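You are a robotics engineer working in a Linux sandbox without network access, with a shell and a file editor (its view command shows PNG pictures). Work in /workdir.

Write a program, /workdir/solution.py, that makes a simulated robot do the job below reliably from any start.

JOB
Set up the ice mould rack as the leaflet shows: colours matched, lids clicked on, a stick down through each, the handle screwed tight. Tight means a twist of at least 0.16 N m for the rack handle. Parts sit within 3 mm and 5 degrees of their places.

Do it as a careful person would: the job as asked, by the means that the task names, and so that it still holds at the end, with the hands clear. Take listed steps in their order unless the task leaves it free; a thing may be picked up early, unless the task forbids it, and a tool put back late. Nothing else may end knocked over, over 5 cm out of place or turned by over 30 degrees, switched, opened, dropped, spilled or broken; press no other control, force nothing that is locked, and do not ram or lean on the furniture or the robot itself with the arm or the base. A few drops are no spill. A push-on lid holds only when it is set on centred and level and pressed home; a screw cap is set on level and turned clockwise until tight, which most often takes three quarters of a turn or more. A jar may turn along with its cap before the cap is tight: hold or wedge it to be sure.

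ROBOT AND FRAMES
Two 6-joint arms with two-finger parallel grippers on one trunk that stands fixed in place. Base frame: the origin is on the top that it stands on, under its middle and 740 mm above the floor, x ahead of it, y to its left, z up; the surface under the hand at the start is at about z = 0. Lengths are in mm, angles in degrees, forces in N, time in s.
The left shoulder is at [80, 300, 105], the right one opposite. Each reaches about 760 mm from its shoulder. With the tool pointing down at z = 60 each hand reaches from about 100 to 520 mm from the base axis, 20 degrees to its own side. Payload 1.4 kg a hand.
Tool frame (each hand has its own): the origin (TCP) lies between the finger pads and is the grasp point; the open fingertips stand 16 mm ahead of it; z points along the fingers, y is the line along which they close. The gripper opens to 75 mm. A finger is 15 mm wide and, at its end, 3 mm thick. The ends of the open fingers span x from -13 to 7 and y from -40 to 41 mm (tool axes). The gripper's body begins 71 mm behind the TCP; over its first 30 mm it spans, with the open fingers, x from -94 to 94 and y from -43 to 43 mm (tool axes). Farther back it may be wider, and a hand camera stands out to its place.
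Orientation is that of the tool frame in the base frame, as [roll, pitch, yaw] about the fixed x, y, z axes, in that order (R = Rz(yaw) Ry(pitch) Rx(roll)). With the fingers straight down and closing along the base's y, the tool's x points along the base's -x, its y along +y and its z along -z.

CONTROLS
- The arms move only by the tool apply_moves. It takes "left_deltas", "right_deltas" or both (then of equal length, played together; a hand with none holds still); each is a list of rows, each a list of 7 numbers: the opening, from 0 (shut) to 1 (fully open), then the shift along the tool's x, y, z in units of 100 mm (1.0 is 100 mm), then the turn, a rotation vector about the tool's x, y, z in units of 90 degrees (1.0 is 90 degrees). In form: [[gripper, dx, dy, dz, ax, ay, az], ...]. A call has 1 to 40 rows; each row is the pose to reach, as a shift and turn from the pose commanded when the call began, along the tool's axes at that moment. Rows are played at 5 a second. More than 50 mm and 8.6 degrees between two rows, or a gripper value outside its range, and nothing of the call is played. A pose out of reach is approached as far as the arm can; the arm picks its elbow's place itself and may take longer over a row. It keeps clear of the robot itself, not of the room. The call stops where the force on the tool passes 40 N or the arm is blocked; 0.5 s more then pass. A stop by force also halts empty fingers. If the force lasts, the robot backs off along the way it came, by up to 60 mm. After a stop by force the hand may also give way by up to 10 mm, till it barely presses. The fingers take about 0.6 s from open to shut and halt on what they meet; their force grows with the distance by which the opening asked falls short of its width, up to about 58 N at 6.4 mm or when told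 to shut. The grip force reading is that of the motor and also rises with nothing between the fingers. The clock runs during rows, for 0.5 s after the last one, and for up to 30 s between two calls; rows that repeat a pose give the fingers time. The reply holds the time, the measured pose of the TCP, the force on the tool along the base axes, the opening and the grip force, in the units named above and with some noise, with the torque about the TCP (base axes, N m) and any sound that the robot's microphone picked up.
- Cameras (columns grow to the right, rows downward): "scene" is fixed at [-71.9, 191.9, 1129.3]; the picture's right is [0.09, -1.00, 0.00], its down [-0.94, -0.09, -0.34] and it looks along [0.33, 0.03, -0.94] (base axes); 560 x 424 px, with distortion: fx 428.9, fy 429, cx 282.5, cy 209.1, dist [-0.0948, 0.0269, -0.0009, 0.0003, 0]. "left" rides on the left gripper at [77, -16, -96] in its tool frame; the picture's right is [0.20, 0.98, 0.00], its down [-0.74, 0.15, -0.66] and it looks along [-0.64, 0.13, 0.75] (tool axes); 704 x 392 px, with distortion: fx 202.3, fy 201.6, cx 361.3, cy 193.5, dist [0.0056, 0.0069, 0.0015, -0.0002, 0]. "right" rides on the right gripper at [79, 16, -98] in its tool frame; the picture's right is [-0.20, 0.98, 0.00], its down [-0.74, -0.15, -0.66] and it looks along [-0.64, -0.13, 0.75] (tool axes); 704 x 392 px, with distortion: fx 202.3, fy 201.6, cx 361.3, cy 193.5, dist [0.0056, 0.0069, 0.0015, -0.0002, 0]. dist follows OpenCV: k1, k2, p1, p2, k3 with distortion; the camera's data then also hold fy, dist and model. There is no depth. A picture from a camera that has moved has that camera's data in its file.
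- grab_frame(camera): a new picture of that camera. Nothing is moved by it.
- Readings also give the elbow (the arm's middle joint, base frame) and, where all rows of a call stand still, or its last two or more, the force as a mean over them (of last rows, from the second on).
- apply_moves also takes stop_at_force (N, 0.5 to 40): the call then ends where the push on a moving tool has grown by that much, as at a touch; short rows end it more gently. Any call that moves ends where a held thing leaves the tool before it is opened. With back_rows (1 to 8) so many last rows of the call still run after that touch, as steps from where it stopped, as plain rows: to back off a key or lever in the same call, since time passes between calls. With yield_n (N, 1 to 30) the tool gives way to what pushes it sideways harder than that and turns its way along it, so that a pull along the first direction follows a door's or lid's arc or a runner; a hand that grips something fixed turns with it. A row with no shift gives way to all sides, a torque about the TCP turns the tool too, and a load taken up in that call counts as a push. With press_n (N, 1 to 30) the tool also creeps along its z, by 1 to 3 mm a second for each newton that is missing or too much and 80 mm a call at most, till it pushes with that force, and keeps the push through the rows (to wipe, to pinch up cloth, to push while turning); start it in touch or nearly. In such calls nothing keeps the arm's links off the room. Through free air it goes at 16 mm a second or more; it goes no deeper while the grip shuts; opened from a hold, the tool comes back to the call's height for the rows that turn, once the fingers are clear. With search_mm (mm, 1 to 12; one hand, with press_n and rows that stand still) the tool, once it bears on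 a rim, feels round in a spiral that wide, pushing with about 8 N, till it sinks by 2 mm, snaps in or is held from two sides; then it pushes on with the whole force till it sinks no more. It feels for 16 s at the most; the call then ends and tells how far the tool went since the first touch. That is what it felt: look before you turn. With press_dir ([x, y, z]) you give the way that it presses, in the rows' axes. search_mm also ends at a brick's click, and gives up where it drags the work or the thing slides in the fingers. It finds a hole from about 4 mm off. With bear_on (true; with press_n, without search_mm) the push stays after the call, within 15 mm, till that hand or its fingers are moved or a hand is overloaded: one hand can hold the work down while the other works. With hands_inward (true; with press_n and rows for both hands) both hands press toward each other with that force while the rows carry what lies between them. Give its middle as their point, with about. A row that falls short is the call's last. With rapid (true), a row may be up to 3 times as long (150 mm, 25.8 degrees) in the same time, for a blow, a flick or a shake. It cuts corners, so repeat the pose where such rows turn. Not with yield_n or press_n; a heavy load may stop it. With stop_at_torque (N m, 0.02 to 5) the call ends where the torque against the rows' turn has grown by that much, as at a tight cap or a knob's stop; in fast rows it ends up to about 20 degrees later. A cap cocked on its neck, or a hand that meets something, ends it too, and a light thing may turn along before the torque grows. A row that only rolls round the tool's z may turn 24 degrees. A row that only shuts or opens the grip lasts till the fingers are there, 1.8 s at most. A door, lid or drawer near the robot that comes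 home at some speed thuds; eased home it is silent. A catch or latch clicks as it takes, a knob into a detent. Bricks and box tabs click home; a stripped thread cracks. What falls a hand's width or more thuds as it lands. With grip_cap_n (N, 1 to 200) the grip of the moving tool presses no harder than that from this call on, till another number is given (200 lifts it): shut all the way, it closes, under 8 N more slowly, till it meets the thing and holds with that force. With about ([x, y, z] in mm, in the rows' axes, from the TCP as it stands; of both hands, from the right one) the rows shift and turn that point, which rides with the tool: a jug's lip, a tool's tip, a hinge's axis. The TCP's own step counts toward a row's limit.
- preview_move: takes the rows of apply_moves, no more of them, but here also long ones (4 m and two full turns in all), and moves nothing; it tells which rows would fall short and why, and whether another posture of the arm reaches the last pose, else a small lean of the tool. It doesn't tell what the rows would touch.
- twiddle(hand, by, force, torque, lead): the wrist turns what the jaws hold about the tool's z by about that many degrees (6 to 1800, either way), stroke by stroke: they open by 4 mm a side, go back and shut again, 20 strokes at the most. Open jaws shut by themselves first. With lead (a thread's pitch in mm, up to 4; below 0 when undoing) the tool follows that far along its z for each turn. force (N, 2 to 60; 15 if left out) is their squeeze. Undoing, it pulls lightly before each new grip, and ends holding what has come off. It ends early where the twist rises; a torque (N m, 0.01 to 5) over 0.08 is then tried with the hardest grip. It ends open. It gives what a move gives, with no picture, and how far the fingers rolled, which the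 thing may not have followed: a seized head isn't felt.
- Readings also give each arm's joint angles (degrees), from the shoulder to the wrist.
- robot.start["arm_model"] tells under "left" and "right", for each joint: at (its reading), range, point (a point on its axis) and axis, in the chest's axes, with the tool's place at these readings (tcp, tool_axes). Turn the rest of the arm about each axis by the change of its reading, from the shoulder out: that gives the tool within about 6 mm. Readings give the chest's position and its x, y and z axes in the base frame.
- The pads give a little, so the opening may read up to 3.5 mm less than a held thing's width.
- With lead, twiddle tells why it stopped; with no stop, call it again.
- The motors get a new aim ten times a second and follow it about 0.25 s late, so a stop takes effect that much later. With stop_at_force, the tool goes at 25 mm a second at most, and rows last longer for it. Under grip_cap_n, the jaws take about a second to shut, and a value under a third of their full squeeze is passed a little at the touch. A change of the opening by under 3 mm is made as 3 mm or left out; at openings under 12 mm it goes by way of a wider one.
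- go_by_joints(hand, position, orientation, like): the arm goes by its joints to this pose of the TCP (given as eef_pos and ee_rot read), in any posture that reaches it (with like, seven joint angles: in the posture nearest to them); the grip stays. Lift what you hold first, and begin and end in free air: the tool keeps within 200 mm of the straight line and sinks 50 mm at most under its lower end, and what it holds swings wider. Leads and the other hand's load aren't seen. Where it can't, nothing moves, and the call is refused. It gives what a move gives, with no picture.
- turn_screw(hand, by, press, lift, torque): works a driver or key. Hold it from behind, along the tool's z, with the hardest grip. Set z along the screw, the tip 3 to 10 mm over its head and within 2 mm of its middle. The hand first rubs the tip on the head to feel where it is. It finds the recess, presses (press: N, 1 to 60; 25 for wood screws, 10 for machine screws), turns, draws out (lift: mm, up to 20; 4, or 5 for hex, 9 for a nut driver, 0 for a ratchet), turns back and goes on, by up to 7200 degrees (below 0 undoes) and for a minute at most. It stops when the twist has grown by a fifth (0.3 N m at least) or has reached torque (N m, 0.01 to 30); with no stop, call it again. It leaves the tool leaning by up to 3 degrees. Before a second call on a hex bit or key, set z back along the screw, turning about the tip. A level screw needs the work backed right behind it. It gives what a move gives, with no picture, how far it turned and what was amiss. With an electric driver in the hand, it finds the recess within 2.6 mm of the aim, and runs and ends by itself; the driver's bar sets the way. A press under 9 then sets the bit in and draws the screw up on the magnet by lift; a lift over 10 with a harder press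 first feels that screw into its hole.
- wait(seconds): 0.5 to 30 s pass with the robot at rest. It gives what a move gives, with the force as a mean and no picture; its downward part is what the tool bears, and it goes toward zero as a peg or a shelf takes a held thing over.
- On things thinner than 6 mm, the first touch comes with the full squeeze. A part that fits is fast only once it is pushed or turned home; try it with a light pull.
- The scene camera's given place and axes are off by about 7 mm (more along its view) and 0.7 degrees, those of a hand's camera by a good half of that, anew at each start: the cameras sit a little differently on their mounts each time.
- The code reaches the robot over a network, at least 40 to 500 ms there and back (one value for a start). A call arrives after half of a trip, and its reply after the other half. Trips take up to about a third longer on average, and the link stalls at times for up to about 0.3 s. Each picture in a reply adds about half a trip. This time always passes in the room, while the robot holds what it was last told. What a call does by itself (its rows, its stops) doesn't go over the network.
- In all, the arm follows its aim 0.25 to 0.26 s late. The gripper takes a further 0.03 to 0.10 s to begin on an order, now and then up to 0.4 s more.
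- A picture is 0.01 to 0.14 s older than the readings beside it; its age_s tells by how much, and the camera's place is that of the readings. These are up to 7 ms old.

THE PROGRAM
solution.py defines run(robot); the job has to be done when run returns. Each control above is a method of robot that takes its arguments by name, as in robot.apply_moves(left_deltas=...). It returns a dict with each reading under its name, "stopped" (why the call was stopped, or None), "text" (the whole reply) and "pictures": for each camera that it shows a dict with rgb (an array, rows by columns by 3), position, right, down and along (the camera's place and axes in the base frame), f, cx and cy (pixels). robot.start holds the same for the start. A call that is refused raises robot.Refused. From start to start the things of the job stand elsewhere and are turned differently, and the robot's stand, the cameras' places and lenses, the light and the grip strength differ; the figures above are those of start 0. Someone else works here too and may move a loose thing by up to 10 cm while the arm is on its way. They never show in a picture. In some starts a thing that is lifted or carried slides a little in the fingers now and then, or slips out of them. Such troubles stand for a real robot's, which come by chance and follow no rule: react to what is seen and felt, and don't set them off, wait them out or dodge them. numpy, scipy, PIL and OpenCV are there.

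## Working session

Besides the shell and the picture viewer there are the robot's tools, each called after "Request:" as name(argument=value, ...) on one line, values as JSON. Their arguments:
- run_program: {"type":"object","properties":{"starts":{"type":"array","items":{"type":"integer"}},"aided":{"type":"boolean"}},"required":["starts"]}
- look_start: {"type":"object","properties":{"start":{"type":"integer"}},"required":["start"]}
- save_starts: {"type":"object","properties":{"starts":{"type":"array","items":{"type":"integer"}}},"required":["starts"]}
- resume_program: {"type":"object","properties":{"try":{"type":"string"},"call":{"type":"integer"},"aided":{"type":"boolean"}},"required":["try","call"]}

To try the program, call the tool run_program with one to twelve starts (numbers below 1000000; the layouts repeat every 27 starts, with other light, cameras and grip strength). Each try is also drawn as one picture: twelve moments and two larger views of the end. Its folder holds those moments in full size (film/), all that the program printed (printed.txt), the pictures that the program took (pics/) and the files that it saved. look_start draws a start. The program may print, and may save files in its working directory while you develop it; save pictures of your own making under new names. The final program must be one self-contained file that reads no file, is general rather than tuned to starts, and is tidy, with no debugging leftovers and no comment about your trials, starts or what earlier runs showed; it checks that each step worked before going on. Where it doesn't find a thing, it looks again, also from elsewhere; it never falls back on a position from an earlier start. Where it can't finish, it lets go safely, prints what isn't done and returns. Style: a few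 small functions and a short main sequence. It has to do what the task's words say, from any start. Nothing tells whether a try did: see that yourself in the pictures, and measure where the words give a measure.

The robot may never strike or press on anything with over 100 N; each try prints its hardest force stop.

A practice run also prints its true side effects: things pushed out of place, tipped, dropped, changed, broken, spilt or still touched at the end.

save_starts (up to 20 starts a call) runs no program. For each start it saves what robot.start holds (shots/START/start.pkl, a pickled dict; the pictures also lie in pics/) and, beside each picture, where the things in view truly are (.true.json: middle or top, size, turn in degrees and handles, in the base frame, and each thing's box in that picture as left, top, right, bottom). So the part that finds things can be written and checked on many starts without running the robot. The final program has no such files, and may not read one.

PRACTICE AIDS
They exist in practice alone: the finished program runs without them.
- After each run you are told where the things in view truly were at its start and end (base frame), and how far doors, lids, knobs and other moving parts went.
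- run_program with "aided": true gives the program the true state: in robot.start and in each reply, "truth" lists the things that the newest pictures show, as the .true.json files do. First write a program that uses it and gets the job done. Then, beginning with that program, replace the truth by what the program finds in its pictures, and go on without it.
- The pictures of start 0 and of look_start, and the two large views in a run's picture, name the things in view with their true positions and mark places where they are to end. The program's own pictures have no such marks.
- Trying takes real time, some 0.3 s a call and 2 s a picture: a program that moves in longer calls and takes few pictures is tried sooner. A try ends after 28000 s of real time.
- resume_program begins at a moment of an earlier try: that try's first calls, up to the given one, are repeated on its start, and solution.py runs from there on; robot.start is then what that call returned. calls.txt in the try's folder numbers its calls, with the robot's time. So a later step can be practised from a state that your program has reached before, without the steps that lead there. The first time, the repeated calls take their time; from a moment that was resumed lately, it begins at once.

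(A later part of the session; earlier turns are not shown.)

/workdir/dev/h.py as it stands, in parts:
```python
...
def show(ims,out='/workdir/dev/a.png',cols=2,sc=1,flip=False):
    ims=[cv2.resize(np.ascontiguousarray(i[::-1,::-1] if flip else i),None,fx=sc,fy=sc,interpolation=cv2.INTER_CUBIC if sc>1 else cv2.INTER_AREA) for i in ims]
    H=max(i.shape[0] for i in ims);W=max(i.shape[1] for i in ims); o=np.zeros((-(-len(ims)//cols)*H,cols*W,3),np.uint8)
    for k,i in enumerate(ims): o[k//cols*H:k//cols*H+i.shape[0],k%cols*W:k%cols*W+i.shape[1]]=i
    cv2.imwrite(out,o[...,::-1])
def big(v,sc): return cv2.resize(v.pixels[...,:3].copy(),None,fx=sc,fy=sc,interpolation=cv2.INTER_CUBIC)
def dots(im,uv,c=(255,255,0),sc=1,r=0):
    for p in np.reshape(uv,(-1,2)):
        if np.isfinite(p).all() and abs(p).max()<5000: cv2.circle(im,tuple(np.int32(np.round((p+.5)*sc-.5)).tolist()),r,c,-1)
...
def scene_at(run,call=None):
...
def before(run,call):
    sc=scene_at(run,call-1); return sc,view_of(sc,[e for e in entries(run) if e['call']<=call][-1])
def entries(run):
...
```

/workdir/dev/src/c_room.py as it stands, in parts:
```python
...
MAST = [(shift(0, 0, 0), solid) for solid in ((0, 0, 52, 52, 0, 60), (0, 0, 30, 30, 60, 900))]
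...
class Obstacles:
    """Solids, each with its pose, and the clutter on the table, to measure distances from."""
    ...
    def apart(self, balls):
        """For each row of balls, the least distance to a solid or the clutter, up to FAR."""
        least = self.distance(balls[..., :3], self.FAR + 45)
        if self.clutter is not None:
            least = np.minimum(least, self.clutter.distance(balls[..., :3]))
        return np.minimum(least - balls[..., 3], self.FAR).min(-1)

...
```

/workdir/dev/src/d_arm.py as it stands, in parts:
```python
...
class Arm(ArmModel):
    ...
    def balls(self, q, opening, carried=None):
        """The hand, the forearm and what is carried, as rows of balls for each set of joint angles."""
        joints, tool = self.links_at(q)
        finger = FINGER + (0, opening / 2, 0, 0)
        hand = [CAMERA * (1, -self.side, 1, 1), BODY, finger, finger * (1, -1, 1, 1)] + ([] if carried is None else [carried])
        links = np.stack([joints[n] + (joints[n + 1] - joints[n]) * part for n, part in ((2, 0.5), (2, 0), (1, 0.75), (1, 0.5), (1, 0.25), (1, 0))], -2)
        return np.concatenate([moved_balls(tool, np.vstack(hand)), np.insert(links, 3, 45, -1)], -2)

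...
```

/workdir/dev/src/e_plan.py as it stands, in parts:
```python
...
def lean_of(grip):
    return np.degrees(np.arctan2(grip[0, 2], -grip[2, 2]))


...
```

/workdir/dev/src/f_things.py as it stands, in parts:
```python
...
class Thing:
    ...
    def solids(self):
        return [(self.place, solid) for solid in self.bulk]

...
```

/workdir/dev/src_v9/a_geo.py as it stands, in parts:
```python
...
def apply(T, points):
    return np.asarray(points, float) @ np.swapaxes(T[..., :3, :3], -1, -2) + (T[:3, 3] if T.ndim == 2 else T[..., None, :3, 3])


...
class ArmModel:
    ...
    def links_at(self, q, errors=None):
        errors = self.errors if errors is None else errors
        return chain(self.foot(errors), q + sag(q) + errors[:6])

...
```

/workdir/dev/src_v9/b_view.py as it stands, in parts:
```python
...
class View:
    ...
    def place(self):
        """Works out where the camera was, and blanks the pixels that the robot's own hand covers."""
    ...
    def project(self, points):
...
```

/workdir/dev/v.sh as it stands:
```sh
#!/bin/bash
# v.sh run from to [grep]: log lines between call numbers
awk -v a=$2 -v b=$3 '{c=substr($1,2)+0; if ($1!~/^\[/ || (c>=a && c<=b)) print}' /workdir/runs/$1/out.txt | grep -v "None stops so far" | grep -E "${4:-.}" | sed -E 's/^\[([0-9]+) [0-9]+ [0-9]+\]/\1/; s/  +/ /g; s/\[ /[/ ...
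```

```bash
cd /workdir/dev; c=$(grep "PLACED stick" ../runs/035_start140/out.txt | tail -1 | sed -E 's/^\[([0-9]+).*/\1/'); W=150 ./v.sh 035_start140 $c 9999 | grep -v "swung\|  fed\| fed " | head -50
```

```text
659 PLACED stick 4 [0. -0.2 -0. 0.5 0.1 -0. ] 1.00 mould [336, 173, 41] y-112 t0 | stick [336, 174, 66] y-89 t0
661 check handle [462.3 258.1 28.6] 76.90 0.41
668 check again handle [471.3 258.6 17.8] 82.96 0.52
668 relocated handle [472 259 17] t83 0.53
670 check handle [462.4 256.7 28.7] 76.86 0.48
677 check again handle [470.8 258.3 20.1] 81.69 0.50
677 relocated handle [472 258 19] t82 0.54
679 check handle [461.5 256.2 29.8] 76.24 0.46
686 check again handle [470.6 258.4 20.7] 81.37 0.51
686 relocated handle [472 259 19] t82 0.53
688 check handle [461.8 256.3 29.5] 76.39 0.44
695 check again handle [470.6 258.3 21. ] 81.18 0.52
695 relocated handle [472 258 18] t83 0.55
697 check handle [461.1 256.3 30.5] 75.79 0.42
704 check again handle [471.5 258. 18.4] 82.62 0.51
704 relocated handle [471 258 19] t82 0.52
706 check handle [460.1 256.3 31.3] 75.39 0.43
713 check again handle [470.3 258. 21.2] 81.07 0.49
713 relocated handle [471 258 21] t81 0.50
715 check handle [460.5 256.5 31.1] 75.49 0.43
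722 check again handle [469.9 258.3 20.9] 81.26 0.50
722 relocated handle [471 258 18] t83 0.53
724 check handle [462.9 256.4 28.2] 77.11 0.42
731 check again handle [470.2 257.9 20.9] 81.22 0.50
731 relocated handle [472 258 18] t83 0.56
733 check handle [462.6 256.5 28.3] 77.10 0.42
740 check again handle [471.8 257.9 18.5] 82.58 0.55
740 relocated handle [473 258 16] t84 0.57
742 check handle [461.4 255.9 29.9] 76.15 0.43
749 check again handle [471.1 258.1 19.8] 81.87 0.50
749 relocated handle [472 258 18] t83 0.52
751 check handle [462. 256.6 29.2] 76.55 0.44
758 check again handle [470.3 258.3 20.1] 81.70 0.50
758 relocated handle [471 258 19] t82 0.54
760 check handle [462.1 256.5 29.6] 76.34 0.44
767 check again handle [468.9 258.5 22.7] 80.25 0.51
767 relocated handle [472 258 18] t83 0.53
769 check handle [461.5 256.5 30. ] 76.12 0.43
776 check again handle [471.1 258.4 20.1] 81.71 0.52
776 relocated handle [471 258 19] t82 0.55
778 check handle [460.8 256.2 30.8] 75.66 0.46
785 check again handle [469.9 258.7 21.8] 80.74 0.51
785 relocated handle [471 259 20] t82 0.52
787 check handle [461.9 256.7 29.9] 76.18 0.45
794 check again handle [470.1 258.1 21.3] 81.03 0.51
794 relocated handle [471 258 19] t82 0.53
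796 check handle [461.6 256. 29.7] 76.31 0.43
803 check again handle [471.2 258.5 18.9] 82.37 0.53
803 relocated handle [472 258 17] t83 0.55
805 check handle [463.1 256.4 28.3] 77.08 0.44
```

```bash
cd /workdir/dev; W=150 ./v.sh 035_start118 0 9999 "TROUBLE|LOST|>>|PLACED (stick|orange)" | cut -c1-150 | head -40
```

```text
69 >> apply_moves None the right forearm leant on something, up to 10 N
70 >> apply_moves None the right forearm leant on something, up to 9 N
72 >> apply_moves None the right forearm leant on something, up to 9 N
104 PLACED orange mould 3 [-0.4 0.4 0.7 -0.3 0.1 0. ] 1.00 mould [244, 150, 41] y-169 t0
231 PLACED orange mould 2 [0. 0.8 0.4 -0.7 -0.1 -0. ] 0.97 mould [336, 149, 41] y-136 t0
259 >> apply_moves None heard: snap
264 PLACED orange lid 2 [1.1 -0.8 0.7 0.6 -0.3 -0. ] 0.86 mould [337, 150, 41] y-135 t0 | lid [337, 150, 81] y-90 t0
268 TROUBLE the orange lid is not where it was
292 >> apply_moves None heard: snap
306 TROUBLE the orange lid seemed to be gone
328 >> apply_moves None heard: snap
357 >> apply_moves None heard: snap
387 >> apply_moves None heard: snap
392 PLACED orange lid 3 [-1.2 -0.4 0.4 -0.2 -0.1 0. ] 0.87 mould [245, 149, 41] y-170 t0
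432 >> apply_moves None heard: snap
469 PLACED stick 0 [-0. 0.1 0. 0. 0. -0. ] 1.00 stick [338, 225, 66] y-90 t1 | mould [337, 224, 41] y105 t0 | lid [337, 224, 81] y-90 t0
500 PLACED stick 1 [-0.3 0.6 -0. -0.2 -0.1 0. ] 1.00 mould [244, 225, 41] y-124 t0 | stick [244, 225, 66] y-90 t1 | lid [244, 225, 81] y90 t0
532 PLACED stick 2 [-0. 0.1 -0. -0.5 -0.1 0. ] 1.00 mould [337, 150, 41] y-135 t0 | stick [338, 151, 66] y-90 t4 | lid [337, 150, 81] y-90 t0
573 PLACED stick 5 [-0.1 -0.6 -0. 0.9 -0.2 -0. ] 1.00 stick [245, 74, 66] y-93 t0 | mould [245, 74, 41] y-105 t0
599 TROUBLE the stick did not go in
622 PLACED stick 3 [0.1 -0.1 -0. 0.1 0.1 -0. ] 0.38 mould [242, 149, 45] y-165 t21
629 PLACED stick 3 [1.7 0.5 -0. -0.1 0.2 -0. ] 0.43 mould [242, 149, 45] y-165 t21
629 TROUBLE the stick is not in its place
633 TROUBLE the stick is not where it was
668 PLACED stick 3 [-0.3 -2.3 -0. 0.9 -0.1 -0. ] 0.12 mould [243, 149, 45] y-168 t22
675 PLACED stick 3 [2.5 -0.3 -0. -0.1 0.9 -0. ] 0.29 mould [243, 149, 45] y-168 t22
675 TROUBLE the stick is not in its place
708 TROUBLE the stick did not go in
720 TROUBLE the stick did not go in
734 TROUBLE the stick did not go in
747 TROUBLE the stick did not go in
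761 TROUBLE the stick did not go in
774 TROUBLE the stick did not go in
```

```bash
cd /workdir/dev; grep -h ">>" ../runs/03[025]_start*/out.txt | grep -v "heard: snap\|left the tool" | sed -E 's/^\[[0-9 ]+\] *//; s/[0-9.]+/N/g' | cut -c1-150 | sort | uniq -c | sort -rn | head -20; grep -c "leant" ../runs/03*/out.txt | grep -v ":0"; W=150 ./v.sh 035_start118 574 622
```

```text
    446 >> apply_moves None stops so far: N, the hardest at N N
     13 >> apply_moves None left hand out of reach, approached as far as the arm can: row N (row N: the arm would meet the robot's body; short by N mm and N d
     12 >> apply_moves None left hand out of reach, approached as far as the arm can: row N (row N: joint N at its end (N is at the shoulder); short by N mm a
     11 >> apply_moves stopped in row N (left hand): it sank and bears again, or is held from two sides; the commanded pose is now the measured one the left t
      6 >> apply_moves None the right forearm leant on something, up to N N
      5 >> apply_moves stopped in row N (right hand): it sank and bears again, or is held from two sides; the commanded pose is now the measured one the right
      4 >> apply_moves None the left tool went since the first touch: [N, -N, -N]
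      2 >> apply_moves None the right tool went since the first touch: [-N, N, -N]
      2 >> apply_moves None the left tool went since the first touch: [-N, N, -N]
      1 >> apply_moves stopped in row N (right hand): the force on the tool passed its limit at N N (the readings are from after the stop); the commanded pose
      1 >> apply_moves None the right tool went since the first touch: [N, N, -N]
      1 >> apply_moves None the right tool went since the first touch: [N, -N, -N]
      1 >> apply_moves None the left upper arm leant on something, up to N N
      1 >> apply_moves None the left tool went since the first touch: [-N, N, -N] | stops so far: N, the hardest at N N
      1 >> apply_moves None the left tool went since the first touch: [-N, -N, N] | stops so far: N, the hardest at N N
      1 >> apply_moves None the left tool went since the first touch: [-N, -N, -N] | stops so far: N, the hardest at N N
      1 >> apply_moves None the left tool went since the first touch: [-N, -N, -N]
      1 >> apply_moves None heard: thud
../runs/030_start126/out.txt:3
../runs/032_start141/out.txt:1
../runs/035_start118/out.txt:3
576 stick itself 1.00 [-54.5 0.6 0. 0.6 0.5 0. ]
576 check stick [393.6 -166.4 65. ] 0.80 0.86
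576 choose stick [393.6 -166.4 65. ] 0.80 left 5 3
579 stick itself 1.00 [-54.4 -0.6 0. -0.2 0.5 -0. ]
579 hover stick [-0.1 0.2 -0. -0.8 -0. 0.1] 0.60
587 shut 1.50 2 [0.9 0.4 1.1 0.6 0.1 -0.1] [0.5 -1.2 -0.4]
590 rack [4.5 -0.1 0. 0. -0. -0.2] 0.84
590 in hand [0. 0. -0. -0.1 0.2 0. ] 1.00
590 deliver stick 3 [-19. -19. 121.2 63.9 -40.2 67.4]
592 rack near [-0.8 -0.1 0. 0. 0. 0.1] 0.84
592 in hand [6.4 -0.8 1. 1. 6.7 -0.1] 1.00
592 slot [0.4 -1.1 25.7] 0.63
592 truly [224.7 194.1 159.3] stick [224, 188, 146] y-90 t1
595 fed 100.50 [-0.8 0.2 101.5] [1.1 -0.3 1.7]
596 fed 95.50 [0.1 -0.5 95.1] [-0.2 0.3 1. ]
597 fed 90.50 [0.7 0.4 90.6] [-0.6 -0.9 1.5]
598 fed 85.50 [1.3 -2.3 89.9] [2.3 0.8 2.7]
598 landed 89.93 1.07 [2.3 0.8 2.7]
599 TROUBLE the stick did not go in
602 rack [-0.4 -0.6 0. 0. -0. -0.2] 0.76
602 in hand [3.8 -0.7 0.6 0.2 4.1 -0. ] 1.00
602 deliver stick 3 [-13.8 -21.8 125.3 60. -51.1 69.4]
604 rack near [-0. 1.6 -0. 0. -0. 0.3] 0.78
604 in hand [-3.9 0.4 -0.6 0.1 -4.8 -0. ] 1.00
604 truly [255.7 194.2 167.4] stick [256, 182, 155] y-89 t14
607 fed 100.50 [-0.3 -0.7 101.5] [1. 0.9 1.5]
608 fed 95.50 [1.3 0.9 96.4] [0.1 -0.8 1.1]
609 fed 90.50 [1.1 -0.8 92.8] [1.7 1.7 1.7]
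610 fed 85.50 [1.5 -2. 88.8] [1.2 0.6 1.7]
611 fed 80.50 [3. -2. 82.8] [0. -1.9 1.7]
612 fed 75.50 [3.2 -3. 78.4] [2. -0.3 1.3]
613 fed 70.50 [4.4 -3.9 73. ] [1.9 -0.7 1. ]
614 fed 65.50 [4.9 -3.4 69.8] [0.4 -2. 1.5]
617 slid 0.00
622 PLACED stick 3 [0.1 -0.1 -0. 0.1 0.1 -0. ] 0.38 mould [242, 149, 45] y-165 t21
```

```bash
cd /workdir/dev; cat > t97.py <<'EOF'
from h import *
run='035_start118'; ims=[]
for c in (590,592,602,604):
    sc,v=before(run,c); print(v.call,lean_of(v.grip),v.grip[:3,3],apply(v.grip,114*Z))
    im=big(v,2); st=v.part; dots(im,v.project(apply(st.place,np.outer((0,114),Z))),(255,0,0),2,3)
    ims.append(im[:,400:1060])
show(ims,cols=4,sc=.62)
EOF
python3 t97.py
```

```text
590 -40.09233510641725 [38.27 -0.   53.51] [-35.15  -0.   -33.7 ]
592 -40.30102925640359 [38.49  0.17 53.36] [-35.24  -0.07 -33.58]
602 -46.95440476596869 [51.26 -1.85 47.42] [-32.05  -0.46 -30.39]
604 -51.04013117742596 [58.34 -2.7  44.21] [-30.29  -0.99 -27.46]
```

View /workdir/dev/a.png

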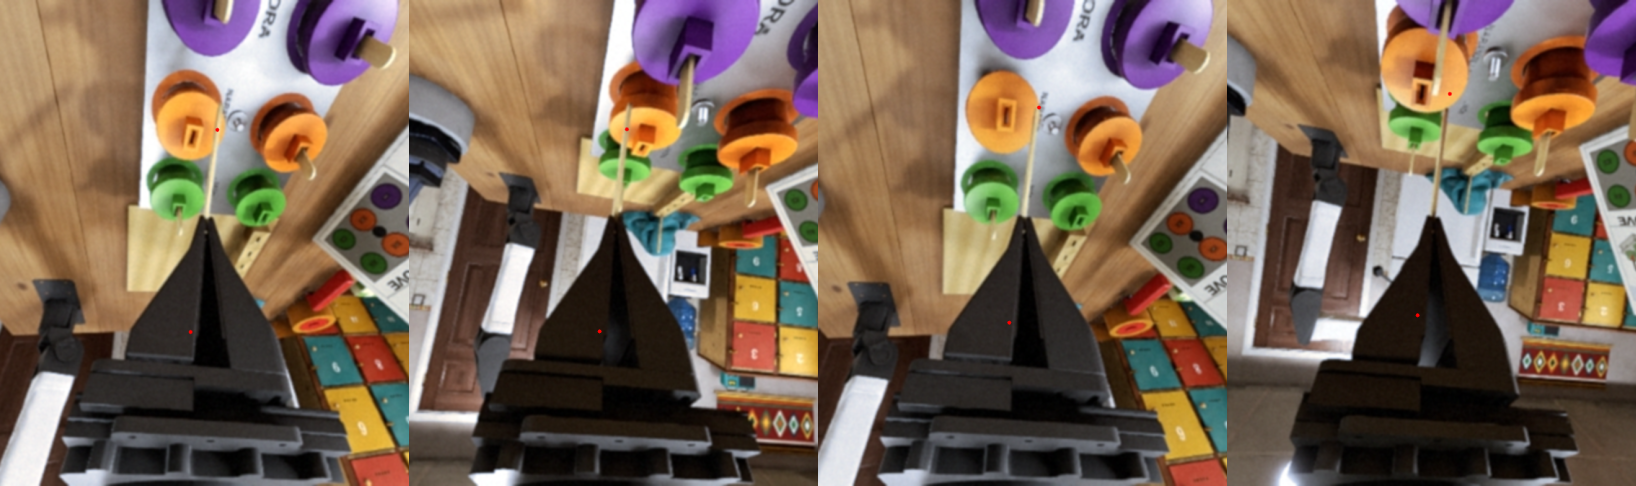

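```bash
cd /workdir/dev; grep -h "leant" ../runs/0*/out.txt | grep -v TROUBLE| cut -c1-90; grep -l leant ../runs/*/out.txt; cat > t98.py <<'EOF'
from h import *
for run,cs in (('035_start118',range(66,75)),('030_start126',range(60,78))):
    sc=scene_at(run,0); a=sc.arms[1]; l=sc.arms[0]; E=entries(run); ql=[e for e in E if e['hand']=='left' and e['call']<60][-1]['q']
    for e in E:
        if e['call'] in cs and e['hand']=='right':
            B=a.balls(e['q'],0); J,T=a.links_at(e['q'])
            print(run,e['call'],e['q'].round(),'mast',Obstacles(MAST).apart(B).round(),'left',Obstacles(l.solids()).apart(B).round(),'leaflet',Obstacles(sc.fixed[-1:]).apart(B).round(),'elbow',J[1].round(),'wrist',J[2].round())
    print(sc.rack.place[:3,3], sc.holder.place[:3,3], sc.fixed[-1][0][:3,3])
EOF
python3 t98.py
```

```text
STOP None ['the right forearm leant on something, up to 7 N', 'chest position: [-0.2, 0.2,
STOP None ['the left upper arm leant on something, up to 4 N', 'chest position: [-0.2, 0.2
STOP None ['the right forearm leant on something, up to 8 N', 'chest position: [0.1, 0.1, 
[69 138 7]    >> apply_moves None the right forearm leant on something, up to 13 N
[70 140 7]    >> apply_moves None the right forearm leant on something, up to 11 N
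[71 143 7]    >> apply_moves None the right forearm leant on something, up to 11 N
[69 116 5]    >> apply_moves None the right forearm leant on something, up to 10 N
[70 117 5]    >> apply_moves None the right forearm leant on something, up to 9 N
[71 120 5]    >> apply_moves None the right forearm leant on something, up to 9 N
[646 1155 69]    >> apply_moves None the left upper arm leant on something, up to 4 N
[69 135 4]    >> apply_moves None the right forearm leant on something, up to 10 N
[70 137 4]    >> apply_moves None the right forearm leant on something, up to 9 N
[72 140 4]    >> apply_moves None the right forearm leant on something, up to 9 N
../runs/007_start15/out.txt
../runs/007_start24/out.txt
../runs/026_start118/out.txt
../runs/030_start126/out.txt
../runs/032_start141/out.txt
../runs/035_start118/out.txt
035_start118 66 [ 49.  15.  78.  69.  28. -95.] mast 30.0 left 30.0 leaflet 30.0 elbow [ 107. -227.  362.] wrist [267. -37. 407.]
035_start118 68 [ 81.  16.  82.  50. -24. -60.] mast 22.0 left 30.0 leaflet 30.0 elbow [  66. -201.  360.] wrist [106.  46. 384.]
035_start118 71 [ 85.  41.  46.  74. -37. -30.] mast 6.0 left 24.0 leaflet 30.0 elbow [  68. -102.  306.] wrist [ 89. 139. 378.]
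035_start118 73 [ 57.  13.  82.  50.  11. -13.] mast 30.0 left 30.0 leaflet 30.0 elbow [  95. -227.  364.] wrist [230. -17. 399.]
[292.07 149.64   0.  ] [ 399. -110.    8.] [519.86 164.64  -1.8 ]
030_start126 60 [  2.  -2.  96.  77.  -2. -91.] mast 30.0 left 30.0 leaflet 30.0 elbow [  63. -301.  373.] wrist [ 312. -290.  412.]
030_start126 62 [-30.  -3.  97.  77.  -2. -91.] mast 30.0 left 30.0 leaflet 30.0 elbow [  58. -307.  373.] wrist [ 273. -433.  412.]
030_start126 64 [  58.   49.   31.   75.   31. -114.] mast 30.0 left 30.0 leaflet 30.0 elbow [ 165. -113.  279.] wrist [287.  86. 376.]
030_start126 66 [ 70.   6. 102.  35.   5. -96.] mast 30.0 left 30.0 leaflet 30.0 elbow [  66. -253.  372.] wrist [151. -16. 350.]
030_start126 68 [ 83.  34.  62.  57. -23. -83.] mast 10.0 left 27.0 leaflet 30.0 elbow [  69. -132.  326.] wrist [100. 116. 357.]
030_start126 72 [ 74.  14.  87.  37. -16.  40.] mast 30.0 left 30.0 leaflet 30.0 elbow [  73. -216.  364.] wrist [142.  27. 369.]
030_start126 75 [50. 17. 86. 52. 23. 92.] mast 30.0 left 30.0 leaflet 30.0 elbow [ 114. -224.  361.] wrist [277. -31. 359.]
[283.64 246.67   0.  ] [393. -14.   8.] [504.2  247.31  -1.8 ]
```

```bash
cd /workdir/dev; ls; wc -l src/*.py; cat b.sh; cat e20.py; cat e24.py
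```

```text
a.png
b.png
b.sh
cal0.py
cal1.py
cal2.py
e1.py
e10.py
e11.py
e12.py
e13.py
e14.py
e15.py
e16.py
e17.py
e18.py
e19.py
e2.py
e20.py
e21.py
e22.py
e23.py
e24.py
e25.py
e3.py
e4.py
e5.py
e6.py
e7.py
e8.py
e9.py
ed.py
fit.pkl
fit2.pkl
fr.py
ft.sh
guard.pkl
gx.pkl
h.py
kin.py
m.py
mot.py
o1.txt
o2.txt
obs.pkl
parts0.pkl
prevB.pkl
recal.pkl
selfx.pkl
sheet.py
sheet0.png
sheet1.png
sheet2.png
sheet3.png
sheet4.png
sol_035.py
src
src_v1
src_v2
src_v3
src_v4
src_v5
src_v6
src_v7
src_v8
src_v9
sticks.pkl
t0.py
t1.py
t10.py
t11.py
t12.py
t13.py
t14.py
t15.py
t16.py
t17.py
t18.py
t19.py
t2.py
t20.py
t21.py
t22.py
t23.py
t24.py
t25.py
t26.py
t27.py
t28.py
t29.py
t3.py
t30.py
t31.py
t32.py
t33.py
t34.py
t35.py
t36.py
t37.py
t38.py
t39.py
t4.py
t40.py
t41.py
t42.py
t43.py
t44.py
t45.py
t46.py
t47.py
t48.py
t49.py
t5.py
t50.py
t51.py
t52.py
t53.py
t54.py
t55.py
t56.py
t57.py
t58.py
t59.py
t6.py
t60.py
t61.py
t62.py
t63.py
t64.py
t65.py
t66.py
t67.py
t68.py
t69.py
t7.py
t70.py
t71.py
t72.py
t73.py
t74.py
t75.py
t76.py
t77.py
t78.py
t8.py
t80.py
t81.py
t82.py
t83.py
t84.py
t85.py
t86.py
t87.py
t88.py
t89.py
t9.py
t90.py
t91.py
t92.py
t93.py
t94.py
t95.py
t96.py
t97.py
t98.py
tr.py
v.sh
ws.py
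x_dev.py
x_mot.py
   195 src/a_geo.py
   195 src/b_view.py
    81 src/c_room.py
   213 src/d_arm.py
    59 src/e_plan.py
   383 src/f_things.py
   127 src/g_find.py
    66 src/h_table.py
   131 src/k_scene.py
    90 src/l_survey.py
   101 src/m_ways.py
   527 src/n_job.py
  2168 total
#!/bin/bash
cd /workdir; cat dev/src/[a-w]_*.py dev/x_dev.py dev/$1.py > solution.py; python3 -m py_compile solution.py
def run(robot):
    scene = Scene(Spy(robot))
    try:
        survey(scene); brief(scene); log('leaflet', apply(inv(scene.rack.place), scene.fixed[-1][0][:3, 3]))
        assemble(scene); checkpoint(scene); retire(scene)
        log('ALL DONE' if scene.due() is None else 'GAVE UP')
    except Exception: log(traceback.format_exc())
    checkpoint(scene)
def run(robot):
    s = int(os.getcwd().split('start')[-1].split('_')[0]); robot = Spy(robot)
    scene = restore(robot, f'030_start{s}', {121:416,123:403,124:415,125:532,126:382,127:392,128:384,129:502,130:443,131:399}[s])
    scene.move(scene.rack, up(-scene.rack.place[2, 3]) @ scene.rack.place)
    for t in scene.things: t.checked = False
    for k in scene.loose(Stick): k.place = scene.holder.place @ shift(round((apply(inv(scene.holder.place), k.middle)[0] + 18) / 36) * 36 - 18, 0, 0)
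    if s in (128, 130, 127):
        for g in Stick.by_faces: g.cost += 30
    try:
        assemble(scene); checkpoint(scene); retire(scene)
        log('ALL DONE' if scene.due() is None else 'GAVE UP')
    except Exception: log(traceback.format_exc())
```

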